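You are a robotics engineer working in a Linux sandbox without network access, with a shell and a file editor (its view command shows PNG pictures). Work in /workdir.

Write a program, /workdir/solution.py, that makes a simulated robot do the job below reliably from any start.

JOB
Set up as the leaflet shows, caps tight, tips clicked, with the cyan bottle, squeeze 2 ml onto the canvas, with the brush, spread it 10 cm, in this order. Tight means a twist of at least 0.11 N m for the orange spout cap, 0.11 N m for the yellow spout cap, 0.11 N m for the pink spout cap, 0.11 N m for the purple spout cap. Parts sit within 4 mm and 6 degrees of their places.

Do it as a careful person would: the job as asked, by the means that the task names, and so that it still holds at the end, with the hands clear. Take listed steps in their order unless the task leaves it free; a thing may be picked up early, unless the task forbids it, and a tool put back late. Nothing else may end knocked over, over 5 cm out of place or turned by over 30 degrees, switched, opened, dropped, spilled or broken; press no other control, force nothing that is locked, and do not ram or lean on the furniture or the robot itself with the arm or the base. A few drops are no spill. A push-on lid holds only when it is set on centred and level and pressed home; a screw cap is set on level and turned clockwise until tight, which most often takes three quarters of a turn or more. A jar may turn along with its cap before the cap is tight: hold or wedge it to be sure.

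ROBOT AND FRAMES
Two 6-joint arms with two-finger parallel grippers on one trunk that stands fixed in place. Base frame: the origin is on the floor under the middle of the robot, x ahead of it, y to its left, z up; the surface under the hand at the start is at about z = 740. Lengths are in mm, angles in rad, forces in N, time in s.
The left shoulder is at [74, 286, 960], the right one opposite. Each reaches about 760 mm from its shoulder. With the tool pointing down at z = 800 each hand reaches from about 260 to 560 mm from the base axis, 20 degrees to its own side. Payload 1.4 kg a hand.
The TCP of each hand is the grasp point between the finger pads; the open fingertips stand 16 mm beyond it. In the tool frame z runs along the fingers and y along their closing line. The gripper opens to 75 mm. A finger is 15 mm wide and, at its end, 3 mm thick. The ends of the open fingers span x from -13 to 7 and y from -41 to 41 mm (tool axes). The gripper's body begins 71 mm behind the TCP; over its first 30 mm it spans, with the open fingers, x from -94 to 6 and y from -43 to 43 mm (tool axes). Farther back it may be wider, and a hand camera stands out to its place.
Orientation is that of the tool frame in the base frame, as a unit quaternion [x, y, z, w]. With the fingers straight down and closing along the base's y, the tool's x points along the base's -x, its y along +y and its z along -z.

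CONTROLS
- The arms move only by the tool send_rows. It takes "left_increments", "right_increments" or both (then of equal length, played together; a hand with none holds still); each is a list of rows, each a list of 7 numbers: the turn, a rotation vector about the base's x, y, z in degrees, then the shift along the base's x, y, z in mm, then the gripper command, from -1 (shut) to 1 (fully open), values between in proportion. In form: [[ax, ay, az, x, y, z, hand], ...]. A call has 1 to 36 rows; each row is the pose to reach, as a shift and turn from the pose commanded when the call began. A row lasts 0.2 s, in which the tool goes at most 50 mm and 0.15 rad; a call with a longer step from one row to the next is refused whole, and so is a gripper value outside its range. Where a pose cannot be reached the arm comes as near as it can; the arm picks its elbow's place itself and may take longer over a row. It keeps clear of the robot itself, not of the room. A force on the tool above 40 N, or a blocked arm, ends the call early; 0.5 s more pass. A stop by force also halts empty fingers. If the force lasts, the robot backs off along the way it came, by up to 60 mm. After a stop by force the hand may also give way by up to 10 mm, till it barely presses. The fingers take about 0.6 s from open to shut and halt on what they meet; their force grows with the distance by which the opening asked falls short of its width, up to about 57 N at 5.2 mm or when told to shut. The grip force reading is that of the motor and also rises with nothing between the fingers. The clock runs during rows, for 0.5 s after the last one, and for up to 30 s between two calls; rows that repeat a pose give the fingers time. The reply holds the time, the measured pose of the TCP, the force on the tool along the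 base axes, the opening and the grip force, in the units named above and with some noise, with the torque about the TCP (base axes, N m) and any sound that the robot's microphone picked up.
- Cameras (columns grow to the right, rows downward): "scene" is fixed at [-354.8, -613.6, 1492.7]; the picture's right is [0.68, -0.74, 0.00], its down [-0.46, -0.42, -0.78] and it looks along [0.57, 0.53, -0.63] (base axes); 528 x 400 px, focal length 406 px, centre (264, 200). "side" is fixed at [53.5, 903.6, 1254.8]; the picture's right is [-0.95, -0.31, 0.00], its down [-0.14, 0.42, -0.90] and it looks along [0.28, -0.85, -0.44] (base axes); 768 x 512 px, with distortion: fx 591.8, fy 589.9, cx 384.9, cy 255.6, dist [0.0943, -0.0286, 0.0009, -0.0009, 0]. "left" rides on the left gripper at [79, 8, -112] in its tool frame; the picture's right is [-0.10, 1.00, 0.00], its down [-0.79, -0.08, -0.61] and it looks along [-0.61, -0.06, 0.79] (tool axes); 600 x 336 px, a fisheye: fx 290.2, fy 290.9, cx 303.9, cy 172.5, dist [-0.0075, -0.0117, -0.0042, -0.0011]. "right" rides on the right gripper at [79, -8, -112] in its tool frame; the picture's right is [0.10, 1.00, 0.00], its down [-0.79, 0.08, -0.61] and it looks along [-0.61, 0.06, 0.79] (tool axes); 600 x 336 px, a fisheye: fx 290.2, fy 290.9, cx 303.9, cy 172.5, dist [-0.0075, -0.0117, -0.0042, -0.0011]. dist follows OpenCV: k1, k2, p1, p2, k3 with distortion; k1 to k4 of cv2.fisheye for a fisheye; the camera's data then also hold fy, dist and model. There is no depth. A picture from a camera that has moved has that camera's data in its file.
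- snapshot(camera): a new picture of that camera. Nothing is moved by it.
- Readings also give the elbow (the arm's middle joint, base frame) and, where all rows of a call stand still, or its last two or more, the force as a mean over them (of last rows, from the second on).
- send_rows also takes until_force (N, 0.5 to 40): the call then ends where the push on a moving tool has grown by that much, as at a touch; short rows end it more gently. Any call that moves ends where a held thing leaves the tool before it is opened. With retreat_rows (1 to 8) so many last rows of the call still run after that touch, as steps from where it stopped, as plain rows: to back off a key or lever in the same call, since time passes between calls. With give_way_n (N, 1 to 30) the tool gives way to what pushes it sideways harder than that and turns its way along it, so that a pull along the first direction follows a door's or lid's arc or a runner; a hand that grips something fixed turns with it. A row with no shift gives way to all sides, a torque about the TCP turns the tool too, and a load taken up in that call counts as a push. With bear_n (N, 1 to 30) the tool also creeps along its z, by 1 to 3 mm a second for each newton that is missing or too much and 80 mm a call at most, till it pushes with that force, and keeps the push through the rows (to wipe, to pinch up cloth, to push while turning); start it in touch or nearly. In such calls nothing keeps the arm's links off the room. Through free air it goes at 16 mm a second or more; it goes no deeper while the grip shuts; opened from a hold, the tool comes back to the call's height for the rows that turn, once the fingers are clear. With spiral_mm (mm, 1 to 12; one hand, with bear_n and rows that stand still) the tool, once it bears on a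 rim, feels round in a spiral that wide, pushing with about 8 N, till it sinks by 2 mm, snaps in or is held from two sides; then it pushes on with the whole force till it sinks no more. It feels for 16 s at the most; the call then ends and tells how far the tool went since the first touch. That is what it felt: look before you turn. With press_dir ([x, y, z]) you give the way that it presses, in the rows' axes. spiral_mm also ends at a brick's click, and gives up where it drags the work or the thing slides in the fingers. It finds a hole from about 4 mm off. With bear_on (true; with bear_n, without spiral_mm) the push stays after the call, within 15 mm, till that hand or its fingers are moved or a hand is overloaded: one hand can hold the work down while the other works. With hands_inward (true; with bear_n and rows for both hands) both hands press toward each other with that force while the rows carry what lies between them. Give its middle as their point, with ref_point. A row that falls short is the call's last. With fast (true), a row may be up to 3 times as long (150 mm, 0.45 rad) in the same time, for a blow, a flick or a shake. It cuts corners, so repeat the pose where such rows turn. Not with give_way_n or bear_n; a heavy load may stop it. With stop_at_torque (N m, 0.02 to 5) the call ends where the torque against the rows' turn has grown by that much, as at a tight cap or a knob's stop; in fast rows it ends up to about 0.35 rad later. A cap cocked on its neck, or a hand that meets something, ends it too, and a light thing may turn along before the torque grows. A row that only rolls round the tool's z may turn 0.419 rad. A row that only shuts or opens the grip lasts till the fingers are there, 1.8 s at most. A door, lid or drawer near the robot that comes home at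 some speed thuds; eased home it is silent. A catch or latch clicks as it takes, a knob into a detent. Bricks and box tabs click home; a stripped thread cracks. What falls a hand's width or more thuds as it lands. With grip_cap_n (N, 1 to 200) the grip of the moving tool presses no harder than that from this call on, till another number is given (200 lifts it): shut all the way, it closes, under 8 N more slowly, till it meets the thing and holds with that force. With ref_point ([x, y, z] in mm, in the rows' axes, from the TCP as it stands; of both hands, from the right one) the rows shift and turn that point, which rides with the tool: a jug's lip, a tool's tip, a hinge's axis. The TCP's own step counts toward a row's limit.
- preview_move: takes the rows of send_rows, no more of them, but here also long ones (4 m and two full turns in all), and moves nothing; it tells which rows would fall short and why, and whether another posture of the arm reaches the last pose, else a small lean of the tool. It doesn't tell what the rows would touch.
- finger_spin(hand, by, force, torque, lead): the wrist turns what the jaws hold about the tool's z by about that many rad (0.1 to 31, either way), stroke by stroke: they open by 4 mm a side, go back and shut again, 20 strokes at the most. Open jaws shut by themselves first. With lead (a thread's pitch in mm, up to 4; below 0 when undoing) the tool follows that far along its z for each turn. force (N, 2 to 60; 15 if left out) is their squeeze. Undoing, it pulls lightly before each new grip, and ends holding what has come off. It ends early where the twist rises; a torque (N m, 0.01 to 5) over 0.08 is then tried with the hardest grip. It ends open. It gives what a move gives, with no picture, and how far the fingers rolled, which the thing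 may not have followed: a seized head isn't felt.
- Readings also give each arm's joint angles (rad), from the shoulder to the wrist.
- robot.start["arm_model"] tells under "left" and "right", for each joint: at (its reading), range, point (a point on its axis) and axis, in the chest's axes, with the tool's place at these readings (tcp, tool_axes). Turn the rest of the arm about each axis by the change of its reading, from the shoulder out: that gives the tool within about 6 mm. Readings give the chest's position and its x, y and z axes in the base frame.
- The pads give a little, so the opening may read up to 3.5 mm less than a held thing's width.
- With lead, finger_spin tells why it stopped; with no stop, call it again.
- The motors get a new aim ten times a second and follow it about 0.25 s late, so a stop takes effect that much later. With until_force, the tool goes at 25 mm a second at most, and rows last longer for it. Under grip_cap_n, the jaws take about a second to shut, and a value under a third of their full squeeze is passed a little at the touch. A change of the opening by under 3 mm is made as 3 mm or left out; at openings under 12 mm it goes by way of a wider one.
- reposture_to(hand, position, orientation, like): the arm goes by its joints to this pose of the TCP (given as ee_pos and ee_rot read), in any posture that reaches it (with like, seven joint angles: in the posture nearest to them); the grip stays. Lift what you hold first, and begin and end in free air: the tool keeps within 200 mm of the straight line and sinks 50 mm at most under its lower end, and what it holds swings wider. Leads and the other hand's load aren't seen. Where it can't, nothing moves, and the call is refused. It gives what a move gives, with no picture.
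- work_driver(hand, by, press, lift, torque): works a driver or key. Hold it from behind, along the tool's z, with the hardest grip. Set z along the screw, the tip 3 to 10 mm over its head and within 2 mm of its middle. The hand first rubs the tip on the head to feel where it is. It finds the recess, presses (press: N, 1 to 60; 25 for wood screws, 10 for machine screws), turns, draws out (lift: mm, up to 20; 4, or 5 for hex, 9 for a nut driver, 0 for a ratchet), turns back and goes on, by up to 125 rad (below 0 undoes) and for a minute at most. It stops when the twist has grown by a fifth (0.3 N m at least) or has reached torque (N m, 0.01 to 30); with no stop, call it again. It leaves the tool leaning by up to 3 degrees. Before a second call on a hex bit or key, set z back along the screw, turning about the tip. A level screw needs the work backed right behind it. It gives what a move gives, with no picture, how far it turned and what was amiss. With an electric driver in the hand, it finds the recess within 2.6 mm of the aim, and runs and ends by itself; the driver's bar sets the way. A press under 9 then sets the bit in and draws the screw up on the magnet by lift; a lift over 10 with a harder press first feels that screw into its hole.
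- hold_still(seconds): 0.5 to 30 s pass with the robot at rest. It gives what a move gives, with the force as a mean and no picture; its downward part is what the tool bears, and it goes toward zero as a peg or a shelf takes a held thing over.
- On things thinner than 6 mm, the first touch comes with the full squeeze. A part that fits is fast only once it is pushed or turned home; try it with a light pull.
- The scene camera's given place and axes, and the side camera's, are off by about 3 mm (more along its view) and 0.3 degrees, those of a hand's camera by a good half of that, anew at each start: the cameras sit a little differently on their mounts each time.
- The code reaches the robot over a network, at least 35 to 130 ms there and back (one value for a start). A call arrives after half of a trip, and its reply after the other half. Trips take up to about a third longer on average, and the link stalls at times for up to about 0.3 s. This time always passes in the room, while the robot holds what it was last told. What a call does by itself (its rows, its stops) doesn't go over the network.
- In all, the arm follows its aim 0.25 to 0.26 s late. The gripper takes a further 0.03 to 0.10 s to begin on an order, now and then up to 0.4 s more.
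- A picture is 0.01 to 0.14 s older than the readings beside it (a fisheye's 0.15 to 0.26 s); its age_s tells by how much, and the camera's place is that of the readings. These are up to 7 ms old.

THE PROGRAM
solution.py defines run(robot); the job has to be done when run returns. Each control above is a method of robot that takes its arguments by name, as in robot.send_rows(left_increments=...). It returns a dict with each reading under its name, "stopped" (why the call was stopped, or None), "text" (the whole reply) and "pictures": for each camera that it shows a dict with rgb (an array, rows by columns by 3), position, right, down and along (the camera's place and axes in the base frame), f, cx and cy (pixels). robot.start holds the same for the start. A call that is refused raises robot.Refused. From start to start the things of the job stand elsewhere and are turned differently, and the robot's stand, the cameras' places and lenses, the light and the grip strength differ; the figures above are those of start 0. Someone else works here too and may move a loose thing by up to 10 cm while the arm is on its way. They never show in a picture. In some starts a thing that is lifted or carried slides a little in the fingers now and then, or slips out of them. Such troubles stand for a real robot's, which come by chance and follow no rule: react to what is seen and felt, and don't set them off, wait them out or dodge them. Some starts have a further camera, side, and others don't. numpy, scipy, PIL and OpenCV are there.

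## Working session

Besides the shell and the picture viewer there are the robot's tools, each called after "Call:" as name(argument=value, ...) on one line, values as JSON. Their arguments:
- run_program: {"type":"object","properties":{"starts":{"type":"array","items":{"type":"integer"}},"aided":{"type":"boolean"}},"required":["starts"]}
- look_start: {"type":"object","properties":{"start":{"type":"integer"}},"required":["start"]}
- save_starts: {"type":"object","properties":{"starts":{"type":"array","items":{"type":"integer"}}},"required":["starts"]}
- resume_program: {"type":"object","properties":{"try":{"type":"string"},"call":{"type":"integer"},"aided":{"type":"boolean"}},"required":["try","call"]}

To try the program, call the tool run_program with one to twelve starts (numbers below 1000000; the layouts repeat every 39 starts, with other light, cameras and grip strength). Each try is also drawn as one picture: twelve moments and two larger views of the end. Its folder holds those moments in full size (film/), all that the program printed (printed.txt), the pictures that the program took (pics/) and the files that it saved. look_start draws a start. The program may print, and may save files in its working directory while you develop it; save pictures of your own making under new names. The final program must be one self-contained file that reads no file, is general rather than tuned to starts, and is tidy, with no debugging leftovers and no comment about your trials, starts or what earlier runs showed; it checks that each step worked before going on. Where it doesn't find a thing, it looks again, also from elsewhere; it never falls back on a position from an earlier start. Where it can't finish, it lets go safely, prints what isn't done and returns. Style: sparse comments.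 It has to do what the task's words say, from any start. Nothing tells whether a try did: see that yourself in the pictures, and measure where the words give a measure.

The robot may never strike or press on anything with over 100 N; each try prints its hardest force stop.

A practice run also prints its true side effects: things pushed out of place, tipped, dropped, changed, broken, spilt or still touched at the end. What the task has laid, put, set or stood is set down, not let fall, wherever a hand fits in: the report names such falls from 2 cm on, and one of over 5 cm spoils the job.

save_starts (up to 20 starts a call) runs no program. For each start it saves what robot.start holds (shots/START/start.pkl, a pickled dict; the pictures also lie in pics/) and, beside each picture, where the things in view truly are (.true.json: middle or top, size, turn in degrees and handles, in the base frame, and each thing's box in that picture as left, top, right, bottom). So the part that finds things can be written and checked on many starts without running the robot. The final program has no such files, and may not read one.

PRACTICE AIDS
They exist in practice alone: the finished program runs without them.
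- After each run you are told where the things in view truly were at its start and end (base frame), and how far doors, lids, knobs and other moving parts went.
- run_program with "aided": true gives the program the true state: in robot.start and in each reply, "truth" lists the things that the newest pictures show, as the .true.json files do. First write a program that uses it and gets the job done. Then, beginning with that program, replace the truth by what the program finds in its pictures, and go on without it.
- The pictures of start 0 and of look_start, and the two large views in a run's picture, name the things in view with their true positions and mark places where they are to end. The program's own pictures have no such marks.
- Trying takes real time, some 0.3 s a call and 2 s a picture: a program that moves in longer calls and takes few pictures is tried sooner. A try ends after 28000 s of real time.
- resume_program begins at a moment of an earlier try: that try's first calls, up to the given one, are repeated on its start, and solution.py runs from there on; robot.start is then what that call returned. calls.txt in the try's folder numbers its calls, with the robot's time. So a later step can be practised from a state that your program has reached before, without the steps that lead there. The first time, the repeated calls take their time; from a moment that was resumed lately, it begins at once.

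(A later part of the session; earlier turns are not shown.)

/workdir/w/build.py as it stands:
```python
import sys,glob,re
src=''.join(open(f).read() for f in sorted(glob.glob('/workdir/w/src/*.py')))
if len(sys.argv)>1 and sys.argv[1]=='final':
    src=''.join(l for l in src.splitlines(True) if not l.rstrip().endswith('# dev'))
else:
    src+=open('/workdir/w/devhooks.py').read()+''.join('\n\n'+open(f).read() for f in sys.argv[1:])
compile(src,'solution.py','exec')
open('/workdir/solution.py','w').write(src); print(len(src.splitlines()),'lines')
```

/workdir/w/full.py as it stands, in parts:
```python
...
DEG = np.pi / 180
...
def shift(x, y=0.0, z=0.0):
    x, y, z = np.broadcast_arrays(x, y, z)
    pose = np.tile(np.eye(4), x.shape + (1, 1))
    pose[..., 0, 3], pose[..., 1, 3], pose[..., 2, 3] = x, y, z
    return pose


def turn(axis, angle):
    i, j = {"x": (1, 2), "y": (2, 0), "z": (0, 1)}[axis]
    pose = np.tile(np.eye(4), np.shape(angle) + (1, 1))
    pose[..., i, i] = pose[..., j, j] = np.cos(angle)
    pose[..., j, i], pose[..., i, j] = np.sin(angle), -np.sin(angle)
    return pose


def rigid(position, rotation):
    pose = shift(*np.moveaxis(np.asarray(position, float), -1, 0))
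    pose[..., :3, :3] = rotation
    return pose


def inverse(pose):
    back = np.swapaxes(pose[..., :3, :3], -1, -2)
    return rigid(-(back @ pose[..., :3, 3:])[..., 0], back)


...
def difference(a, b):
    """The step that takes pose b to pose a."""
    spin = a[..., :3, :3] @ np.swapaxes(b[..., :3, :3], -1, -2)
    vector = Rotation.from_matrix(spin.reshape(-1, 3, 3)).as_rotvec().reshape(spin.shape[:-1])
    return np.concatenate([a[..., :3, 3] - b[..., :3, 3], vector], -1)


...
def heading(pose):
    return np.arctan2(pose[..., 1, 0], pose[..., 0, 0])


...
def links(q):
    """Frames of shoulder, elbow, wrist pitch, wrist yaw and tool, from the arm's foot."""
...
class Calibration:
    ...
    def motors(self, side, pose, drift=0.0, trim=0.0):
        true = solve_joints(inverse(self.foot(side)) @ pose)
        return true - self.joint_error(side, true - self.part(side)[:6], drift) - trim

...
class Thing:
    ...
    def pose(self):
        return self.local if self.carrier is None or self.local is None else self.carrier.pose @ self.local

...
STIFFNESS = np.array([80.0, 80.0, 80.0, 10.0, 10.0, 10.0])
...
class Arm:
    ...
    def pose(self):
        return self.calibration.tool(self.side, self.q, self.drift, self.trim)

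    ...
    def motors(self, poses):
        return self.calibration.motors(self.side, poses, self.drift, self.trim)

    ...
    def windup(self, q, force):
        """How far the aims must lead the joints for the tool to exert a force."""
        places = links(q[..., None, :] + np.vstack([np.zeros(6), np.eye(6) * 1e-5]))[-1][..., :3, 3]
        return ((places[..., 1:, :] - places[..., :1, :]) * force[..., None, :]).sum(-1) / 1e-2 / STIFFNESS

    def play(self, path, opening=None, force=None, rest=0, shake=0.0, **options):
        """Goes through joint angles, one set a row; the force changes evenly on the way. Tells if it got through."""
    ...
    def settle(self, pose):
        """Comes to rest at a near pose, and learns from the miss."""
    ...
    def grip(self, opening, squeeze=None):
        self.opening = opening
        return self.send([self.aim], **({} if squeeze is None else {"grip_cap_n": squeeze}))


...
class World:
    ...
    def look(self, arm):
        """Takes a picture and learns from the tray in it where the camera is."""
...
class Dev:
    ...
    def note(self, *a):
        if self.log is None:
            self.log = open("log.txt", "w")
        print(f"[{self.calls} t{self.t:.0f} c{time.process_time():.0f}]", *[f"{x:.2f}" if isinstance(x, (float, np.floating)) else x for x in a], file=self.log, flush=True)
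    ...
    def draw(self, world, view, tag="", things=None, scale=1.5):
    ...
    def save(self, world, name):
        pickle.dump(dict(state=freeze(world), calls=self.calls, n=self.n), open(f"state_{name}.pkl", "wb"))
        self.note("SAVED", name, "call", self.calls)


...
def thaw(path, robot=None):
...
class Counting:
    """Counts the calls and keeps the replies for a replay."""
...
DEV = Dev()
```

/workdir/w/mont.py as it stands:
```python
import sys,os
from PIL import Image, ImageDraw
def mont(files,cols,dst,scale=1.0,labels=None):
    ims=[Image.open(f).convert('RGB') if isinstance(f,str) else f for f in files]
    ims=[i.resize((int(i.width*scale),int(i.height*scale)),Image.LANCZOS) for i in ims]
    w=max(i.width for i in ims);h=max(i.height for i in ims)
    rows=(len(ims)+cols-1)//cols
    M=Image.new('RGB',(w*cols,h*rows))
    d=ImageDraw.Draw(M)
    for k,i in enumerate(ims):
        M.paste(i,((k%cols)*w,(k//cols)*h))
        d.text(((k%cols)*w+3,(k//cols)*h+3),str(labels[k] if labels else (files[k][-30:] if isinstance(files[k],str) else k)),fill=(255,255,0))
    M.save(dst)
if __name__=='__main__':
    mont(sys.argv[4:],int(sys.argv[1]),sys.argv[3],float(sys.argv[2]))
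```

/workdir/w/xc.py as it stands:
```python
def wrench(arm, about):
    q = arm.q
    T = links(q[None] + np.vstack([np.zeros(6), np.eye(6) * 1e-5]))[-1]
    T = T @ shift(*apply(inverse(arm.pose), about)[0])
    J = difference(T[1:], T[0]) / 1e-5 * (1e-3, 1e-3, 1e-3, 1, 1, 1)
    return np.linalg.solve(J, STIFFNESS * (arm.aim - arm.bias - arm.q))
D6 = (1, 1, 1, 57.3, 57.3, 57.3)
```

```bash
cd /workdir/w; grep SAVED ../runs/016_start1/log.txt | tail -2; cat > x6.py <<'EOF'
def run(robot):
    w = thaw("/workdir/runs/016_start1/state_s11.pkl", Counting(robot)); w.__class__ = Hands
    k = 2
    cap, bottle = w.caps[k], w.bottles[k]
    arm = w.arms[1]
    p = cap.pose
    base = rigid(bottle.pose[:3, 3], (turn("z", heading(p) + 24.7 * DEG))[:3, :3])
    hold = inverse(cap.local)
    def tool(h, a=0.0, x=0.0, y=0.0): return shift(x, y, h) @ base @ turn("z", a * DEG) @ hold
    def show(tag, a):
        d = difference(cap.pose, base) * D6
        dq = (arm.motors(tool(102, a - 0.5)) - arm.motors(tool(102, a + 0.5))) / DEG
        tau = STIFFNESS * (arm.aim - arm.q - arm.windup(arm.q, arm.force))
        DEV.note(tag, d, "dq", dq, "tau", tau, "work %.3f" % (tau * dq)[[0, 4, 5]].sum())
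    arm.grip(44)
    arm.settle(tool(101, -10))
    for n in range(6):
        arm.grip(44)
        arm.play(arm.motors(tool(101, np.linspace(-10 if n == 0 else -25, 28, 10)[1:])), rest=1)
        show("back", 28)
        if n == 0:
            arm.play(arm.motors(tool(101, np.linspace(28, 0, 7)[1:]))); show(f"free {n}", 0)
            arm.play(arm.motors(tool(101, np.linspace(0, 28, 7)[1:])), rest=1)
        arm.grip(0, 45)
        h = difference(cap.pose, base)[2]
        arm.play(arm.motors(tool(np.linspace(h, h - 2, 4), 28.)), force=(0, 0, -8))
        arm.play(arm.motors(tool(h - 2, np.linspace(28, 0, 7)[1:]))); show(f"mid {n}", 0)
        arm.play(arm.motors(tool(h - 2, np.linspace(0, -25, 6)[1:]))); show(f"end {n}", -25)
        arm.play(arm.motors(tool(np.linspace(h - 2, h, 4), -25.)), force=(0, 0, 0), rest=1)
        if n % 2: view = w.look(arm); DEV.draw(w, view, "b", [bottle, cap])
        DEV.save(w, f"s{n}")
EOF
python build.py xc.py x6.py
```

```text
[306 t626 c2] SAVED s10 call 306
[314 t638 c2] SAVED s11 call 314
1493 lines
```

Call:
resume_program(try="016_start1", call=314)

```text
start 1: the program ran to its end; ended at 719 s after 49 calls; force stops 0; side effects: pour pink cap is still touched; picture: runs/017_start1/film.png
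truly, at the start (base frame, mm): stool riser middle [427.0, 491.0, 770.0], turned -129.0 degrees; stool riser middle [424.0, 570.0, 770.0], turned 57.0 degrees; stool riser middle [367.0, 272.0, 770.0], turned 168.0 degrees; stool riser middle [440.0, 320.0, 770.0], turned 60.0 degrees; canvas middle [560.0, 385.0, 799.0], turned -90.0 degrees; short orange bottle middle [548.0, -437.0, 795.0], turned -68.0 degrees; short yellow bottle middle [400.0, -487.0, 795.0], turned -136.0 degrees; short pink bottle middle [364.0, -237.0, 795.0], turned -160.0 degrees; short purple bottle middle [344.0, -370.0, 795.0], turned -87.0 degrees; small drip cup middle [323.0, -457.0, 770.0], turned 76.0 degrees; orange spout cap middle [346.0, -111.0, 760.0], turned -173.0 degrees; orange spout tip middle [419.0, -281.0, 749.0], turned 124.0 degrees; yellow spout cap middle [399.0, -161.0, 760.0], turned 172.0 degrees; yellow spout tip middle [659.0, -169.0, 749.0], turned 133.0 degrees; pink spout cap middle [503.0, -207.0, 760.0], turned 29.0 degrees; pink spout tip middle [625.0, -245.0, 749.0], turned -27.0 degrees
truly, at the end (base frame, mm): stool riser middle [438.0, -56.0, 788.0], turned 179.0 degrees; stool riser middle [437.0, 154.0, 784.0], turned 0.0 degrees; stool riser middle [521.0, -56.0, 784.0], turned 180.0 degrees; stool riser middle [521.0, 154.0, 784.0], turned 89.0 degrees; canvas middle [560.0, 385.0, 799.0], turned -90.0 degrees; short orange bottle middle [608.0, 186.0, 809.0], turned -19.0 degrees; short yellow bottle middle [608.0, 118.0, 809.0], turned -86.0 degrees; short pink bottle middle [608.0, 49.0, 809.0], turned -7.0 degrees; short purple bottle middle [608.0, -18.0, 809.0], turned -13.0 degrees; small drip cup middle [323.0, -457.0, 770.0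], turned 76.0 degrees; orange spout cap middle [346.0, -111.0, 760.0], turned -173.0 degrees; orange spout tip middle [419.0, -281.0, 749.0], turned 124.0 degrees; yellow spout cap middle [399.0, -161.0, 760.0], turned 172.0 degrees; yellow spout tip middle [659.0, -169.0, 749.0], turned 133.0 degrees; pink spout cap middle [608.0, 49.0, 871.0], turned 175.0 degrees; pink spout tip middle [625.0, -245.0, 749.0], turned -27.0 degrees
```

```bash
cd /workdir; grep -v "stops so far: [0-9]*'\]" runs/017_start1/log.txt | cut -c1-230 | grep -v "gap 44"
```

```text
[316 t645 c1] settle [  3.98   3.52   6.62  11.26 -21.15   3.1 ]
[318 t649 c1] back [ -1.61   0.84 102.89  -0.88  -0.6   28.04] dq [ 0.17 -0.5   1.03 -0.87 -0.82  0.9 ] tau [-0.41  1.31 -2.75  0.02  0.15  0.06] work -0.142
[319 t651 c1] free 0 [-1.4  -2.88 93.71 -0.65  0.91  0.28] dq [ 0.2   0.04 -0.08  0.07 -0.9   0.79] tau [ 0.15 -0.83 -0.42 -0.22 -0.04  0.03] work 0.085
[321 t654 c1]   sent r lag [ -5.   5. -14.  -5.  15.   5.] miss [-0.2 -1.6 -1.9] gap 30.70 gf 39.90 F [-0.42, -0.16, 0.65] T [-0.01, 0.09, 0.0] {'grip_cap_n': 45} 
[322 t656 c1]   sent r lag [ -9.  64.  23. 101.  -5.   1.] miss [ 1.6 -2.2  1.3] gap 30.70 gf 40.10 F [6.9, 2.8, 8.6] T [0.07, 0.12, 0.07]  
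[323 t657 c1]   sent r lag [  1.  54.  40. 102.  -7.   9.] miss [ 1.  -0.6  3. ] gap 30.70 gf 39.90 F [-4.8, -3.3, 7.5] T [0.05, -0.04, 0.07]  
[323 t657 c1] mid 0 [-0.57 -0.72 97.75 -0.42  0.49  0.86] dq [ 0.2   0.04 -0.08  0.07 -0.9   0.79] tau [ 0.09 -0.66 -0.01 -0.19 -0.1   0.09] work 0.180
[324 t659 c1]   sent r lag [ 5. 60. 25. 95. 19.  5.] miss [0.8 1.4 3.3] gap 30.70 gf 40.10 F [-7.5, -6.9, 6.5] T [-0.05, -0.09, 0.13]  
[324 t659 c1] end 0 [ -0.93  -1.31  98.31  -0.38   0.56 -24.39] dq [ 0.16  0.59 -1.21  1.   -0.8   0.92] tau [ 0.36 -0.12 -1.09 -0.11 -0.12  0.06] work 0.210
[325 t661 c1]   sent r lag [  6.  10. -35.  11.  -4.   1.] miss [-1.   2.2  1. ] gap 30.70 gf 40.10 F [-1.5, -2.1, -1.1] T [0.03, -0.11, 0.0]  
[325 t661 c1] SAVED s0 call 325
[326 t662 c1]   sent r lag [  5.   7. -24.  -1.  -3.  -1.] miss [-0.5  2.1  0. ] gap 43.70 gf 0.00 F [-0.76, -1.39, -0.58] T [-0.02, -0.04, 0.02]  
[327 t664 c1]   sent r lag [ -7.  11. -21.  -6.  21.   5.] miss [ 0.9 -1.2 -2.4] gap 43.70 gf 0.00 F [9.3, 5.1, 0.2] T [-0.11, 0.11, -0.09]  
[327 t664 c1] back [ -1.45   2.15 103.23  -1.1   -0.6   27.91] dq [ 0.17 -0.5   1.03 -0.87 -0.82  0.9 ] tau [-0.56  0.9  -1.69 -0.06  0.21  0.05] work -0.221
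[328 t666 c1]   sent r lag [ -8.   4. -18.  -3.  22.   3.] miss [ 0.6 -1.9  0.4] gap 30.70 gf 40.20 F [3.76, 2.05, 1.15] T [-0.06, 0.09, 0.02] {'grip_cap_n': 45} 
[329 t667 c1]   sent r lag [ -6.  51.  53.  74. -12.   4.] miss [ 1.4 -1.6  1.7] gap 30.70 gf 40.20 F [0.8, 0.3, 10.2] T [-0.02, 0.23, -0.01]  
[330 t669 c1]   sent r lag [ 1. 47. 56. 91. -8.  1.] miss [ 0.7 -1.8  2.8] gap 30.70 gf 39.40 F [-3.7, -2.6, 6.8] T [0.06, -0.01, 0.18]  
[330 t669 c1] mid 1 [-0.37  0.52 95.01 -0.15  0.83  0.64] dq [ 0.2   0.04 -0.08  0.07 -0.9   0.79] tau [ 0.07 -1.24  1.26 -0.3  -0.11  0.01] work 0.127
[331 t670 c1]   sent r lag [ 7. 57. 32. 93. 11.  5.] miss [-0.1  1.   3.4] gap 30.70 gf 40.00 F [-6.8, -6.0, 6.8] T [-0.02, -0.02, 0.03]  
[331 t670 c1] end 1 [ -0.08  -0.8   95.39  -0.1    0.74 -24.25] dq [ 0.16  0.59 -1.21  1.   -0.8   0.92] tau [ 0.54 -0.43 -0.51 -0.14 -0.18  0.06] work 0.288
[332 t672 c1]   sent r lag [  4.  -8.   2. -16.  -7.  -6.] miss [-1.2  0.2  1.3] gap 30.70 gf 40.40 F [-1.6, -2.4, -1.4] T [0.02, -0.15, -0.03]  
[333 t672 c1] view 81 right - tray [482.73  46.65  -0.42]
[333 t672 c1] SAVED s1 call 333
[334 t673 c1]   sent r lag [  4. -11.  16. -32.  -6.  -7.] miss [-0.7  0.6 -0.1] gap 43.70 gf 0.10 F [-4.71, -4.24, -0.87] T [0.03, -0.05, -0.01]  
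[335 t676 c1]   sent r lag [ -7.  11. -25.  -2.  15.   3.] miss [ 1.8 -2.2 -1.3] gap 43.70 gf 0.00 F [-9.7, -4.8, -0.8] T [0.06, -0.11, 0.05]  
[335 t676 c1] back [ -2.44   3.26 102.16  -0.81  -0.47  28.11] dq [ 0.17 -0.5   1.03 -0.87 -0.82  0.9 ] tau [-0.6   0.86 -2.02 -0.02  0.15  0.03] work -0.195
[336 t678 c1]   sent r lag [ -5.  11. -24.   4.  12.   2.] miss [ 0.1 -1.8 -2.6] gap 30.70 gf 40.50 F [-1.16, -0.43, 0.56] T [0.0, 0.04, 0.0] {'grip_cap_n': 45} 
[337 t679 c1]   sent r lag [ -5.  54.  43.  85. -13.   2.] miss [ 1.1 -1.4  1.8] gap 30.70 gf 39.80 F [-7.9, -3.9, 6.9] T [0.29, -0.02, 0.01]  
[338 t681 c1]   sent r lag [ -1.  59.  32. 109.  -6.   8.] miss [ 1.7 -1.8  1.8] gap 30.70 gf 40.60 F [7.8, 3.9, 8.9] T [-0.11, 0.11, 0.15]  
[338 t681 c1] mid 2 [-1.19  0.54 99.28 -0.27  0.26  0.91] dq [ 0.2   0.04 -0.08  0.07 -0.9   0.79] tau [-0.09 -0.25 -0.62 -0.13 -0.09  0.08] work 0.126
[339 t683 c1]   sent r lag [ 5. 58. 29. 98. 20.  7.] miss [-0.4  1.1  2.8] gap 30.70 gf 40.40 F [-3.9, -4.3, 7.0] T [-0.07, -0.18, 0.1]  
[339 t683 c1] end 2 [  0.27  -1.02  99.13  -0.33   0.31 -24.39] dq [ 0.16  0.59 -1.21  1.   -0.8   0.92] tau [ 0.37 -0.32 -0.75 -0.09 -0.1   0.08] work 0.216
[340 t684 c1]   sent r lag [  5.   7. -25.   3.  -4.  -4.] miss [-1.   1.4 -0.2] gap 30.70 gf 39.80 F [9.4, 8.0, 1.1] T [-0.08, 0.07, -0.12]  
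[340 t684 c1] SAVED s2 call 340
[341 t685 c1]   sent r lag [  5.   6. -23.  -2.  -5.  -3.] miss [-0.5  1.9  0.8] gap 43.70 gf 0.10 F [-0.5, -0.82, -0.39] T [0.01, -0.04, -0.01]  
[342 t688 c1]   sent r lag [ -8.  10. -21.  -4.  25.   1.] miss [ 0.6 -1.3 -1.6] gap 43.70 gf 0.00 F [-3.6, -1.9, 0.5] T [-0.04, 0.01, -0.03]  
[342 t688 c1] back [ -1.13   2.2  102.41  -1.13  -0.54  27.64] dq [ 0.17 -0.5   1.03 -0.87 -0.82  0.9 ] tau [-0.62  0.76 -1.67 -0.04  0.25  0.01] work -0.298
[343 t689 c1]   sent r lag [ -3.   7. -18.  -4.  12.   4.] miss [-0.3 -0.4 -1.6] gap 31.00 gf 40.30 F [-3.98, -1.78, 0.08] T [0.05, -0.06, -0.01] {'grip_cap_n': 45} 
[344 t691 c1]   sent r lag [ -7.  62.  30.  95. -11.   3.] miss [ 1.5 -1.7  1. ] gap 31.00 gf 40.40 F [5.5, 3.1, 9.1] T [0.04, 0.24, 0.09]  
[345 t692 c1]   sent r lag [  2.  51.  45. 108.  -4.   9.] miss [-1.1 -1.   1.9] gap 30.70 gf 39.80 F [1.7, 1.4, 8.0] T [-0.09, -0.02, 0.11]  
[345 t692 c1] mid 3 [ 1.69 -0.32 98.18 -0.28  0.05  0.74] dq [ 0.2   0.04 -0.08  0.07 -0.9   0.79] tau [ 0.14 -0.88  0.37 -0.15 -0.08  0.1 ] work 0.173
[346 t694 c1]   sent r lag [  5.  62.  21. 107.  19.  13.] miss [-0.9  0.9  1.9] gap 30.70 gf 39.40 F [-4.3, -4.0, 6.8] T [-0.08, -0.07, 0.12]  
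[346 t694 c1] end 3 [  0.87  -0.78  99.06  -0.26   0.05 -24.13] dq [ 0.16  0.59 -1.21  1.   -0.8   0.92] tau [ 0.4   0.02 -1.39 -0.01 -0.11  0.14] work 0.281
[347 t696 c1]   sent r lag [  5.  -7.   7. -21.  -2.  -3.] miss [-1.8  1.5 -0.3] gap 30.70 gf 39.40 F [-0.9, -1.2, -1.6] T [-0.01, -0.13, 0.01]  
[348 t696 c2] view 82 right - tray [482.73  46.65  -0.42]
[348 t696 c2] SAVED s3 call 348
[349 t697 c2]   sent r lag [  5.  -5.   2. -16.  -4.  -1.] miss [-1.6  1.2 -0.1] gap 43.70 gf 0.10 F [2.59, 1.88, 0.3] T [-0.04, 0.0, 0.02]  
[350 t699 c2]   sent r lag [ -6.  21. -47.  13.  20.   1.] miss [ 1.6 -0.5 -1. ] gap 43.70 gf 0.00 F [-3.8, -1.2, -0.1] T [0.01, 0.0, 0.01]  
[350 t699 c2] back [ -2.16   1.51 101.87  -0.89  -0.65  27.75] dq [ 0.17 -0.5   1.03 -0.87 -0.82  0.9 ] tau [-0.49  1.66 -3.75  0.13  0.2   0.01] work -0.236
[351 t701 c2]   sent r lag [ -4.  12. -26.  -1.  13.   5.] miss [ 0.7 -0.7 -1.7] gap 31.00 gf 39.20 F [-4.76, -2.54, 0.21] T [-0.02, 0.11, -0.01] {'grip_cap_n': 45} 
[352 t702 c2]   sent r lag [-6. 61. 36. 87. -9.  2.] miss [ 1.4 -1.1  0.2] gap 31.00 gf 39.90 F [7.8, 3.0, 9.6] T [0.11, 0.29, 0.0]  
[353 t704 c2]   sent r lag [  1.  56.  39. 111.  -7.  12.] miss [-0.1 -1.6  1.3] gap 31.00 gf 39.40 F [0.7, 1.0, 8.7] T [-0.05, 0.09, 0.09]  
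[353 t704 c2] mid 4 [ 0.7   0.34 98.9  -0.25  0.    1.01] dq [ 0.2   0.04 -0.08  0.07 -0.9   0.79] tau [ 0.05 -0.54 -0.14 -0.12 -0.1   0.12] work 0.198
[354 t706 c2]   sent r lag [  5.  62.  26. 100.  16.   9.] miss [-0.3  0.8  1.8] gap 31.00 gf 39.30 F [-4.0, -4.4, 7.0] T [-0.1, -0.16, 0.15]  
[354 t706 c2] end 4 [  0.16  -0.64  99.23  -0.17   0.34 -24.19] dq [ 0.16  0.59 -1.21  1.   -0.8   0.92] tau [ 0.42 -0.03 -1.04 -0.08 -0.14  0.1 ] work 0.269
[355 t708 c2]   sent r lag [  3.  -4.   6. -22.  -3.  -2.] miss [-1.   0.6 -1.7] gap 31.00 gf 39.30 F [8.9, 6.7, -0.1] T [-0.09, 0.02, 0.06]  
[355 t708 c2] SAVED s4 call 355
[356 t708 c2]   sent r lag [  4.  -6.   7. -22.  -5.  -7.] miss [-1.1  0.6 -0.7] gap 43.90 gf 0.10 F [2.57, 1.66, 0.27] T [-0.03, -0.02, 0.0]  
[357 t711 c2]   sent r lag [ -5.   5. -14. -10.  17.   1.] miss [ 0.6 -0.8 -1. ] gap 43.90 gf 0.10 F [2.0, 2.2, 1.1] T [-0.04, 0.03, 0.01]  
[357 t711 c2] back [ -1.26   1.79 101.82  -0.87  -0.27  27.81] dq [ 0.17 -0.5   1.03 -0.87 -0.82  0.9 ] tau [-0.4   0.43 -1.13 -0.1   0.17  0.01] work -0.198
[358 t712 c2]   sent r lag [ -6.  10. -28.   4.  16.   5.] miss [ 0.4 -1.3 -0.7] gap 31.00 gf 39.60 F [1.55, 1.05, 0.36] T [0.07, -0.03, -0.04] {'grip_cap_n': 45} 
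[359 t714 c2]   sent r lag [-9. 58. 38. 86. -9.  5.] miss [ 2.  -2.3  1.6] gap 31.00 gf 39.90 F [-8.2, -5.1, 7.2] T [0.1, -0.04, 0.04]  
[360 t716 c2]   sent r lag [  2.  46.  60.  90. -10.  15.] miss [-0.5 -1.3  1.6] gap 31.00 gf 40.00 F [2.2, 1.1, 7.4] T [0.0, -0.12, 0.15]  
[360 t716 c2] mid 5 [ 0.95 -0.03 97.43 -0.54  0.4   1.19] dq [ 0.2   0.04 -0.08  0.07 -0.9   0.79] tau [ 0.15 -1.28  1.58 -0.31 -0.13  0.15] work 0.268
[361 t717 c2]   sent r lag [ 5. 59. 29. 97. 19. 11.] miss [-0.3  1.   2.3] gap 31.00 gf 39.90 F [-5.2, -4.3, 6.7] T [-0.01, -0.08, 0.16]  
[361 t717 c2] end 5 [  0.17  -0.92  97.74  -0.42   0.28 -24.18] dq [ 0.16  0.59 -1.21  1.   -0.8   0.92] tau [ 0.37 -0.24 -0.75 -0.1  -0.12  0.12] work 0.261
[362 t719 c2]   sent r lag [  4.  -6.   6. -18.  -1.   0.] miss [-2.   1.2 -1.1] gap 31.00 gf 39.90 F [10.9, 8.5, 2.0] T [-0.16, 0.1, 0.06]  
[363 t719 c2] view 83 right - tray [482.73  46.65  -0.42]
[363 t719 c2] SAVED s5 call 363
```

```bash
cd /workdir/w; cat > x7.py <<'EOF'
def run(robot):
    w = thaw("/workdir/runs/017_start1/state_s5.pkl", Counting(robot)); w.__class__ = Hands
    k = 2
    cap, bottle = w.caps[k], w.bottles[k]
    arm = w.arms[1]
    p = cap.pose
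    base = rigid(bottle.pose[:3, 3], (turn("z", heading(p) + 24.7 * DEG))[:3, :3])
    hold = inverse(cap.local)
    def tool(h, a=0.0, x=0.0, y=0.0): return shift(x, y, h) @ base @ turn("z", a * DEG) @ hold
    def show(tag):
        d = difference(cap.pose, base) * D6
        DEV.note(tag, d, "cmd-meas", difference(links(arm.aim)[-1], links(arm.q)[-1]) * D6)
    arm.grip(44)
    arm.settle(tool(100, 0))
    arm.settle(tool(100, 0))
    arm.grip(0, 200)
    h = difference(cap.pose, base)[2]
    for f in (6, 9, 12, 15, 18, 21):
        ok = arm.play(arm.motors(tool(np.full(3, h - f / 5), 0.)), force=(0, 0, -f)); show(f"F {f}")
        if not ok: break
    arm.play(arm.motors(tool(np.full(6, h), 0.)), force=(0, 0, 0), rest=1); show("off")
    ok = arm.play(arm.motors(tool(np.full(14, h - 3), 0.)), force=(0, 0, -20)); show("long")
    arm.play(arm.motors(tool(np.full(6, h), 0.)), force=(0, 0, 0), rest=1); show("off")
    ok = arm.play(arm.motors(tool(np.full(5, h - 3), 0.)), force=(0, 0, -20), until_force=40); show("until")
    arm.play(arm.motors(tool(np.full(6, h), 0.)), force=(0, 0, 0), rest=1); show("off")
    ok = arm.play(arm.motors(tool(np.full(12, h - 3), 0.)), force=(0, 0, -18), bear_n=18, press_dir=[0, 0, -1]); show("bear")
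    r = robot.hold_still(seconds=1); DEV.note(r["text"])
EOF
python build.py xc.py x7.py
```

```text
1489 lines
```

Call:
resume_program(try="017_start1", call=363)

```text
start 1: the program ran to its end; ended at 760 s after 14 calls; force stops 0; side effects: pour pink cap is still touched; picture: runs/018_start1/film.png
truly, at the start (base frame, mm): stool riser middle [427.0, 491.0, 770.0], turned -129.0 degrees; stool riser middle [424.0, 570.0, 770.0], turned 57.0 degrees; stool riser middle [367.0, 272.0, 770.0], turned 168.0 degrees; stool riser middle [440.0, 320.0, 770.0], turned 60.0 degrees; canvas middle [560.0, 385.0, 799.0], turned -90.0 degrees; short orange bottle middle [548.0, -437.0, 795.0], turned -68.0 degrees; short yellow bottle middle [400.0, -487.0, 795.0], turned -136.0 degrees; short pink bottle middle [364.0, -237.0, 795.0], turned -160.0 degrees; short purple bottle middle [344.0, -370.0, 795.0], turned -87.0 degrees; small drip cup middle [323.0, -457.0, 770.0], turned 76.0 degrees; orange spout cap middle [346.0, -111.0, 760.0], turned -173.0 degrees; orange spout tip middle [419.0, -281.0, 749.0], turned 124.0 degrees; yellow spout cap middle [399.0, -161.0, 760.0], turned 172.0 degrees; yellow spout tip middle [659.0, -169.0, 749.0], turned 133.0 degrees; pink spout cap middle [503.0, -207.0, 760.0], turned 29.0 degrees; pink spout tip middle [625.0, -245.0, 749.0], turned -27.0 degrees
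truly, at the end (base frame, mm): stool riser middle [438.0, -56.0, 788.0], turned 179.0 degrees; stool riser middle [437.0, 154.0, 784.0], turned 0.0 degrees; stool riser middle [521.0, -56.0, 784.0], turned 180.0 degrees; stool riser middle [521.0, 154.0, 784.0], turned 89.0 degrees; canvas middle [560.0, 385.0, 799.0], turned -90.0 degrees; short orange bottle middle [608.0, 186.0, 809.0], turned -19.0 degrees; short yellow bottle middle [608.0, 118.0, 809.0], turned -86.0 degrees; short pink bottle middle [610.0, 51.0, 809.0], turned -7.0 degrees; short purple bottle middle [608.0, -18.0, 809.0], turned -13.0 degrees; small drip cup middle [323.0, -457.0, 770.0], turned 76.0 degrees; orange spout cap middle [346.0, -111.0, 760.0], turned -173.0 degrees; orange spout tip middle [419.0, -281.0, 749.0], turned 124.0 degrees; yellow spout cap middle [399.0, -161.0, 760.0], turned 172.0 degrees; yellow spout tip middle [659.0, -169.0, 749.0], turned 133.0 degrees; pink spout cap middle [610.0, 52.0, 872.0], turned 175.0 degrees; pink spout tip middle [625.0, -245.0, 749.0], turned -27.0 degrees
```

```bash
cd /workdir; grep -v "stops so far: [0-9]*'\]" runs/018_start1/log.txt | cut -c1-400
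```

```text
[364 t720 c1]   sent r lag [  4.  -2. -14. -11.  -1.  -1.] miss [0.1 2.3 3. ] gap 43.90 gf 0.10 F [1.97, 1.43, 0.21] T [-0.05, -0.03, 0.02]  
[365 t727 c1]   sent r lag [  0.  -3.  -0. -23.   5.  -2.] miss [0.4 0.7 0.3] gap 43.90 gf 0.00 F [-1.2, -1.3, -1.4] T [0.0, -0.02, -0.04]  
[365 t727 c1] settle [ 0.48  0.7   0.45  7.9  -4.54  3.08]
[366 t730 c1]   sent r lag [ -1.  -7.   4. -27.   3.  -2.] miss [ 0.8 -0.3  1.3] gap 43.90 gf 0.00 F [3.8, 2.5, -0.3] T [-0.02, 0.0, 0.01]  
[366 t730 c1] settle [ 0.87 -0.29  1.45  5.54 -6.93 -0.47]
[367 t731 c1]   sent r lag [ -1.  -7.   3. -27.   3.  -2.] miss [ 0.8 -0.2  1.4] gap 30.70 gf 57.80 F [0.09, 0.06, -0.25] T [0.02, 0.0, 0.04] {'grip_cap_n': 200} 
[368 t732 c1]   sent r lag [-2. 37. 42. 51.  3. -1.] miss [ 1.9 -0.4  1.8] gap 30.70 gf 58.20 F [-0.9, -0.9, 5.9] T [0.02, 0.03, 0.02]  
[368 t732 c1] F 6 [-2.27  0.16 95.2  -0.48  0.72  0.24] cmd-meas [-20.5  -14.21 -45.49  -4.05   6.23   0.09]
[369 t734 c1]   sent r lag [-2. 57. 61. 93.  7. -3.] miss [ 1.9 -0.1  2.5] gap 30.70 gf 57.90 F [-6.7, -5.8, 8.4] T [0.18, -0.1, 0.07]  
[369 t734 c1] F 9 [-2.31 -0.1  93.78 -0.57  0.85  0.08] cmd-meas [-35.25 -23.53 -69.21  -6.58  10.18   0.32]
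[370 t736 c1]   sent r lag [  1.  90.  67. 159.   7.  -7.] miss [-0.9 -0.4 -2.7] gap 30.70 gf 58.20 F [-0.3, 0.2, 0.5] T [0.08, -0.08, -0.01]  stopped in row 3 (right hand): the arm was blocked; the commanded pose is now the measured one
[370 t736 c1]   TEXT ['stops so far: 5', 'stopped in row 3 (right hand): the arm was blocked; the commanded pose is now the measured one']
[370 t736 c1] F 12 [ 0.79  0.4  98.59  0.24  0.01 -0.14] cmd-meas [0. 0. 0. 0. 0. 0.]
[371 t738 c1]   sent r lag [ 0. -4.  8. -6. -1. -3.] miss [-0.3 -0.2  0.5] gap 30.70 gf 58.60 F [2.05, 1.58, 0.53] T [0.01, 0.01, -0.05]  
[371 t738 c1] off [ 0.2  -0.1  97.41  0.06  0.28 -0.11] cmd-meas [-0.26 -0.21  0.46 -0.05 -0.19  0.08]
[372 t742 c1]   sent r lag [ -1. 159.  97. 316.  10.  -5.] miss [-0.4 -1.3 -2. ] gap 30.70 gf 58.10 F [-4.1, -2.6, -0.7] T [0.04, 0.02, 0.01]  stopped in row 14 (right hand): the arm was blocked; the commanded pose is now the measured one
[372 t742 c1]   TEXT ['stops so far: 6', 'stopped in row 14 (right hand): the arm was blocked; the commanded pose is now the measured one']
[372 t742 c1] long [ 0.61  1.19 97.6   0.43 -0.29 -0.05] cmd-meas [0. 0. 0. 0. 0. 0.]
[373 t744 c1]   sent r lag [  0.  -8.  15. -10.  -3.   1.] miss [-0.5 -0.8  0.6] gap 30.70 gf 57.70 F [0.09, -0.15, 0.44] T [0.07, -0.12, -0.01]  
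[373 t744 c1] off [ 0.35  1.03 97.94 -0.02  0.19  0.19] cmd-meas [-0.48 -0.82  0.6   0.03 -0.2  -0.18]
[374 t753 c1]   sent r lag [  0. 150. 120. 295.   9.  -1.] miss [-1.5 -1.1 -2.4] gap 30.70 gf 58.50 F [-6.3, -4.9, -0.1] T [0.13, -0.13, -0.02] {'until_force': 40} stopped in row 5 (right hand): the arm was blocked; the commanded pose is now the measured one
[374 t753 c1]   TEXT ['stops so far: 7', 'stopped in row 5 (right hand): the arm was blocked; the commanded pose is now the measured one']
[374 t753 c1] until [ 1.21  1.11 97.37  0.06 -0.02  0.11] cmd-meas [0. 0. 0. 0. 0. 0.]
[375 t755 c1]   sent r lag [ 1. -9. 15. -7. -6.  2.] miss [-0.9 -1.   1. ] gap 30.70 gf 58.20 F [-0.44, -0.3, -0.04] T [0.09, -0.08, -0.02]  
[375 t755 c1] off [ 0.7   0.95 96.83  0.04  0.22  0.29] cmd-meas [-0.88 -1.04  0.97 -0.08 -0.17 -0.28]
[376 t758 c1]   sent r lag [ -1. 128. 120. 260.   8.  -1.] miss [-1.7 -2.1 -1.9] gap 30.70 gf 58.30 F [-6.5, -5.2, 0.4] T [0.1, -0.11, 0.06] {'bear_n': 18, 'press_dir': [0, 0, -1]} stopped in row 12 (right hand): the arm was blocked; the commanded pose is now the measured one
[376 t758 c1]   TEXT ['stops so far: 8', 'stopped in row 12 (right hand): the arm was blocked; the commanded pose is now the measured one']
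[376 t758 c1] bear [ 1.68  2.08 97.41  0.04 -0.01  0.12] cmd-meas [0. 0. 0. 0. 0. 0.]
[376 t758 c1] t: 759.7
left_ee_pos: [334.8, 401.9, 1032.5]
left_ee_rot: [-0.173, 0.974, 0.026, 0.141]
left_ft_force: [-0.5, -0.3, -0.2]
left_mean force: [-0.09, 0.07, 0.16]
left_wrist_torque: [-0.01, -0.02, -0.03]
left_finger_gap: 36.0
left_grip_force: 0.0
left_joint angles: [-0.354, 0.0, 0.0, 1.606, 1.248, 1.573, -0.002]
left_elbow: [79.1, 307.0, 1224.0]
right_ee_pos: [600.4, 51.5, 873.6]
right_ee_rot: [-0.213, 0.883, 0.108, 0.404]
right_ft_force: [-6.7, -6.3, -1.4]
right_mean force: [-7.61, -5.21, -0.09]
right_wrist_torque: [0.06, -0.16, -0.02]
right_finger_gap: 30.7
right_grip_force: 58.4
right_joint angles: [0.588, 0.998, 0.0, 0.97, 0.312, 1.639, 0.084]
right_elbow: [261.0, -166.2, 1103.0]
chest position: [0.1, -0.1, 960.0]
chest axes: [[1.0, 0.0, 0.0], [0.0, 1.0, 0.0], [0.0, 0.0, 1.0]]
stops so far: 8
```

```bash
cd /workdir/w; cat > x7.py <<'EOF'
def run(robot):
    w = thaw("/workdir/runs/017_start1/state_s5.pkl", Counting(robot)); w.__class__ = Hands
    k = 2
    cap, bottle = w.caps[k], w.bottles[k]
    arm = w.arms[1]
    p = cap.pose
    base = rigid(bottle.pose[:3, 3], (turn("z", heading(p) + 24.7 * DEG))[:3, :3])
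    hold = inverse(cap.local)
    def tool(h, a=0.0, x=0.0, y=0.0): return shift(x, y, h) @ base @ turn("z", a * DEG) @ hold
    def show(tag, a):
        d = difference(cap.pose, base) * D6
        dq = (arm.motors(tool(102, a - 0.5)) - arm.motors(tool(102, a + 0.5))) / DEG
        tau = STIFFNESS * (arm.aim - arm.q - arm.windup(arm.q, arm.force))
        DEV.note(tag, d, "tau", tau, "work %.3f" % (tau * dq)[[0, 4, 5]].sum())
    az = arm.q[0]; side = np.array([-np.sin(az), np.cos(az), 0])
    arm.grip(44)
    arm.settle(tool(100, 0))
    for n, lat in enumerate((None, None, 0, 0, 1.5, 1.5, -1.5, 3, 3)):
        arm.grip(44)
        arm.play(arm.motors(tool(100, np.linspace(0, 25, 6)[1:])), rest=1)
        if lat is not None: arm.grip(0, 200)
        h = 100
        F = np.zeros(3) if lat is None else side * lat + (0, 0, -7)
        arm.play(arm.motors(tool(np.linspace(h, h - 2, 4), 25.)), force=F)
        arm.play(arm.motors(tool(h - 2, np.linspace(25, 0, 6)[1:]))); show(f"mid {lat}", 0)
        if n in (5, 6, 8): view = w.look(arm); DEV.draw(w, view, "b", [bottle, cap])
        arm.play(arm.motors(tool(np.linspace(h - 2, h, 4), 0.)), force=(0, 0, 0), rest=1)
    arm.grip(44)
    view = w.look(arm); DEV.draw(w, view, "b", [bottle, cap])
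EOF
python build.py xc.py x7.py
```

```text
1491 lines
```

Call:
resume_program(try="017_start1", call=363)

```text
start 1: the program ran to its end; ended at 805 s after 59 calls; force stops 0; side effects: none; picture: runs/019_start1/film.png
truly, at the start (base frame, mm): stool riser middle [427.0, 491.0, 770.0], turned -129.0 degrees; stool riser middle [424.0, 570.0, 770.0], turned 57.0 degrees; stool riser middle [367.0, 272.0, 770.0], turned 168.0 degrees; stool riser middle [440.0, 320.0, 770.0], turned 60.0 degrees; canvas middle [560.0, 385.0, 799.0], turned -90.0 degrees; short orange bottle middle [548.0, -437.0, 795.0], turned -68.0 degrees; short yellow bottle middle [400.0, -487.0, 795.0], turned -136.0 degrees; short pink bottle middle [364.0, -237.0, 795.0], turned -160.0 degrees; short purple bottle middle [344.0, -370.0, 795.0], turned -87.0 degrees; small drip cup middle [323.0, -457.0, 770.0], turned 76.0 degrees; orange spout cap middle [346.0, -111.0, 760.0], turned -173.0 degrees; orange spout tip middle [419.0, -281.0, 749.0], turned 124.0 degrees; yellow spout cap middle [399.0, -161.0, 760.0], turned 172.0 degrees; yellow spout tip middle [659.0, -169.0, 749.0], turned 133.0 degrees; pink spout cap middle [503.0, -207.0, 760.0], turned 29.0 degrees; pink spout tip middle [625.0, -245.0, 749.0], turned -27.0 degrees
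truly, at the end (base frame, mm): stool riser middle [438.0, -56.0, 788.0], turned 179.0 degrees; stool riser middle [437.0, 154.0, 784.0], turned 0.0 degrees; stool riser middle [521.0, -56.0, 784.0], turned 180.0 degrees; stool riser middle [521.0, 154.0, 784.0], turned 89.0 degrees; canvas middle [560.0, 385.0, 799.0], turned -90.0 degrees; short orange bottle middle [608.0, 186.0, 809.0], turned -19.0 degrees; short yellow bottle middle [608.0, 118.0, 809.0], turned -86.0 degrees; short pink bottle middle [607.0, 50.0, 809.0], turned -178.0 degrees; short purple bottle middle [608.0, -18.0, 809.0], turned -13.0 degrees; small drip cup middle [323.0, -457.0, 770.0], turned 76.0 degrees; orange spout cap middle [346.0, -111.0, 760.0], turned -173.0 degrees; orange spout tip middle [419.0, -281.0, 749.0], turned 124.0 degrees; yellow spout cap middle [399.0, -161.0, 760.0], turned 172.0 degrees; yellow spout tip middle [659.0, -169.0, 749.0], turned 133.0 degrees; pink spout cap middle [607.0, 50.0, 871.0], turned 1.0 degrees; pink spout tip middle [625.0, -245.0, 749.0], turned -27.0 degrees
```

```bash
cd /workdir; grep -v "stops so far: [0-9]*'\]" runs/019_start1/log.txt | grep -B1 -E "mid|TEXT|view" | cut -c1-220; cd runs/019_start1/v;  python /workdir/w/mont.py 2 0.8 /workdir/w/a.png $(ls | tail -4)
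```

```text
[369 t733 c1]   sent r lag [  2. -12.   3. -30.  -6.   3.] miss [0.9 0.4 3.3] gap 43.90 gf 0.00 F [-2.2, -2.2, -0.4] T [0.04, -0.02, 0.09]  
[369 t733 c1] mid None [-0.41 -1.79 94.18 -0.3   0.73  0.45] tau [ 0.14 -0.98  0.24 -0.3  -0.06  0.03] work 0.109
--
[374 t740 c1]   sent r lag [  0. -13.  -1. -23.   1.   5.] miss [0.5 0.5 4.5] gap 43.90 gf 0.00 F [-7.8, -6.6, -0.6] T [0.04, -0.1, 0.1]  
[374 t740 c1] mid None [ 0.01 -2.   92.99 -0.56  0.46  0.29] tau [ 0.01 -1.05 -0.1  -0.23  0.01  0.05] work 0.028
--
[380 t749 c1]   sent r lag [ 2. 45. 51. 76. -6.  9.] miss [-1.4 -1.2 -3. ] gap 30.70 gf 57.80 F [1.1, 0.3, 6.6] T [0.03, -0.03, 0.09]  
[380 t749 c1] mid 0 [  2.04   0.03 100.64  -0.06  -0.     0.85] tau [ 0.14 -0.78  1.23 -0.31 -0.09  0.1 ] work 0.185
--
[386 t757 c1]   sent r lag [-1. 48. 49. 74.  0.  7.] miss [-0.5 -1.5 -3.8] gap 30.70 gf 58.00 F [3.2, 1.7, 7.2] T [0.01, 0.0, 0.09]  
[386 t757 c1] mid 0 [  1.18   0.25 101.43  -0.22  -0.04   0.66] tau [-0.07 -0.54  1.09 -0.33 -0.03  0.08] work 0.075
--
[392 t766 c1]   sent r lag [ 9. 50. 46. 76. 15. 18.] miss [ 1.7 -4.  -3.7] gap 30.70 gf 57.90 F [3.1, 0.2, 8.1] T [-0.09, 0.0, 0.12]  
[392 t766 c1] mid 1.5 [ -1.12   2.84 101.34  -0.07   0.15   1.39] tau [-0.28 -0.39  0.86 -0.33 -0.13  0.12] work 0.152
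--
[398 t775 c1]   sent r lag [ 9. 48. 49. 78. 15. 18.] miss [ 1.  -4.1 -3.5] gap 30.50 gf 58.00 F [1.3, -1.1, 8.1] T [-0.09, 0.02, 0.04]  
[398 t775 c1] mid 1.5 [ -0.38   2.93 101.15  -0.05   0.05   1.38] tau [-0.25 -0.57  1.03 -0.32 -0.12  0.12] work 0.159
[399 t775 c1] view 84 right - tray [482.73  46.65  -0.42]
--
[405 t784 c1]   sent r lag [ -9.  49.  39.  81. -22.   6.] miss [-1.9  1.5 -1.9] gap 30.70 gf 58.50 F [-3.1, -0.8, 7.1] T [-0.06, 0.09, 0.13]  
[405 t784 c1] mid -1.5 [ 2.62 -2.86 99.55 -0.5  -0.21  0.51] tau [ 0.25 -0.47  0.34 -0.25 -0.01  0.13] work 0.157
[406 t784 c1] view 85 right - tray [482.73  46.65  -0.42]
--
[412 t792 c1]   sent r lag [18. 48. 48. 74. 39. 25.] miss [ 3.1 -4.9 -2.5] gap 30.70 gf 57.90 F [-6.1, -6.3, 6.5] T [-0.05, -0.08, 0.12]  
[412 t792 c1] mid 3 [ -2.59   3.73 100.02  -0.22   0.37   1.59] tau [-0.46 -0.52  0.94 -0.36 -0.14  0.13] work 0.133
--
[418 t802 c1]   sent r lag [17. 51. 47. 78. 42. 29.] miss [ 2.3 -5.3 -4.6] gap 30.50 gf 58.10 F [0.2, -2.4, 6.2] T [-0.11, -0.07, 0.11]  
[418 t802 c1] mid 3 [ -1.73   4.12 102.25  -0.28  -0.06   1.67] tau [-0.53 -0.3   0.91 -0.34 -0.11  0.16] work 0.123
[419 t802 c1] view 86 right - tray [482.73  46.65  -0.42]
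--
[421 t805 c1]   sent r lag [  1.  -0.  -1. -15.  -0.   3.] miss [-1.8 -1.  -5. ] gap 44.40 gf 0.10 F [-0.09, -0.14, 0.29] T [0.01, -0.06, 0.0]  
[422 t805 c1] view 87 right - tray [482.73  46.65  -0.42]
```

View /workdir/w/a.png

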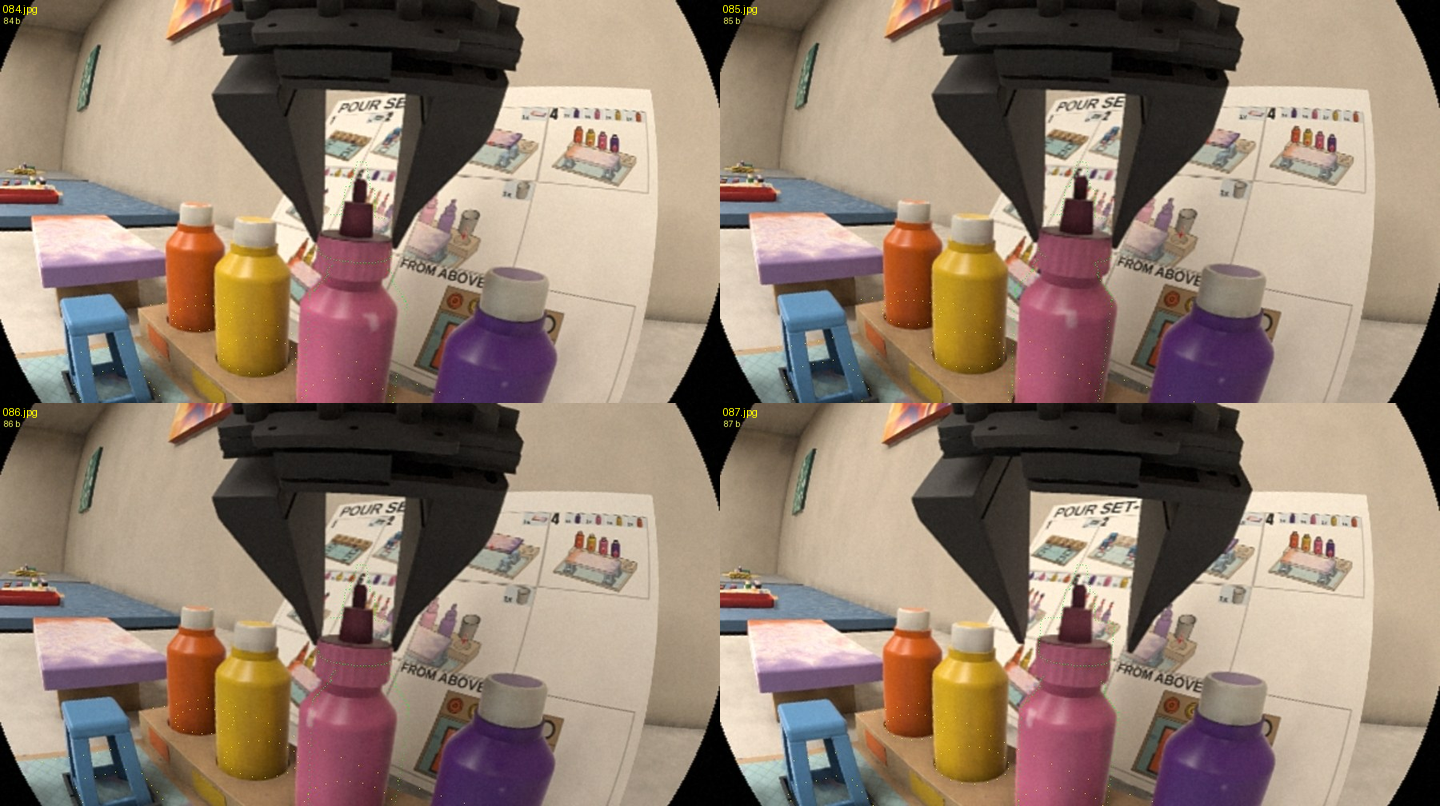

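```bash
cd /workdir/runs; for r in 008_start1 008_start12 012_start0 013_start0 013_start1 013_start2 014_start1 015_start1 016_start1 017_start1 018_start1 019_start1; do echo $r $(stat -c '%w' $r | cut -c12-19) log: $(stat -c '%w' $r/log.txt | cut -c12-19) $(stat -c '%y' $r/log.txt | cut -c12-19) film: $(stat -c '%y' $r/film.png | cut -c12-19) $(tail -1 $r/log.txt | cut -c1-20); done; ls -l --time-style=full-iso 013_start0/v | awk '{print substr($7,1,8), $9}' | tr '\n' ' '
```

```text
008_start1 03:53:17 log: 03:53:21 03:54:56 film: 00:00:00 [26 t50 c23] SAVED s
008_start12 03:52:01 log: 03:52:03 03:53:29 film: 00:00:00 [26 t50 c22] SAVED s
012_start0 04:13:44 log: 04:13:47 04:18:04 film: 00:00:00 [151 t324 c39] sen
013_start0 04:28:14 log: 04:28:20 04:43:50 film: 00:00:00 [197 t437 c44] SAVED
013_start1 04:28:14 log: 04:28:20 04:43:08 film: 00:00:00 [193 t431 c38] SAVED
013_start2 04:28:14 log: 04:28:19 04:33:55 film: 00:00:00 [72 t170 c31] refit
014_start1 04:48:01 log: 04:59:28 05:00:28 film: 00:00:00 [211 t470 c3] SAVED
015_start1 05:03:07 log: 05:03:49 05:04:45 film: 00:00:00 [223 t489 c1] SAVED
016_start1 05:06:50 log: 05:07:56 05:14:31 film: 00:00:00 [314 t638 c2] SAVED
017_start1 05:17:58 log: 05:25:38 05:29:25 film: 00:00:00 [363 t719 c2] SAVED
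018_start1 05:32:12 log: 05:36:07 05:37:55 film: 00:00:00 stops so far: 8
019_start1 05:40:32 log: 05:40:36 05:44:12 film: 00:00:00 [422 t805 c1] view 8
  04:30:18 001.jpg 04:30:18 002.jpg 04:30:18 003.jpg 04:30:18 004.jpg 04:30:18 005.jpg 04:30:18 006.jpg 04:30:18 007.jpg 04:30:18 008.jpg 04:30:18 009.jpg 04:30:18 010.jpg 04:30:18 011.jpg 04:30:58 013.jpg 04:31:36 014.jpg 04:31:48 015.jpg 04:31:57 016.jpg 04:32:06 017.jpg 04:32:23 018.jpg 04:32:32 019.jpg 04:32:45 021.jpg 04:33:08 022.jpg 04:33:19 023.jpg 04:33:27 024.jpg 04:33:43 025.jpg 04:33:53 026.jpg 04:34:07 028.jpg 04:34:44 029.jpg 04:34:57 030.jpg 04:35:18 031.jpg 04:35:27 032.jpg 04:35:44 034.jpg 04:36:18 035.jpg 04:36:30 036.jpg 04:36:52 037.jpg 04:37:01 038.jpg 04:37:23 040.jpg 04:38:00 041.jpg 04:38:11 042.jpg 04:38:20 043.jpg 04:38:42 044.jpg 04:38:52 045.jpg 04:39:10 047.jpg 04:39:43 048.jpg 04:39:53 049.jpg 04:40:02 050.jpg 04:40:12 051.jpg 04:40:33 052.jpg 04:40:43 053.jpg 04:40:58 055.jpg 04:41:24 056.jpg 04:41:35 057.jpg 04:41:44 058.jpg 04:42:05 059.jpg 04:42:14 060.jpg 04:42:30 062.jpg 04:43:05 063.jpg 04:43:10 064.jpg 04:43:19 065.jpg 04:43:41 066.jpg 04:43:50 067.jpg 
```

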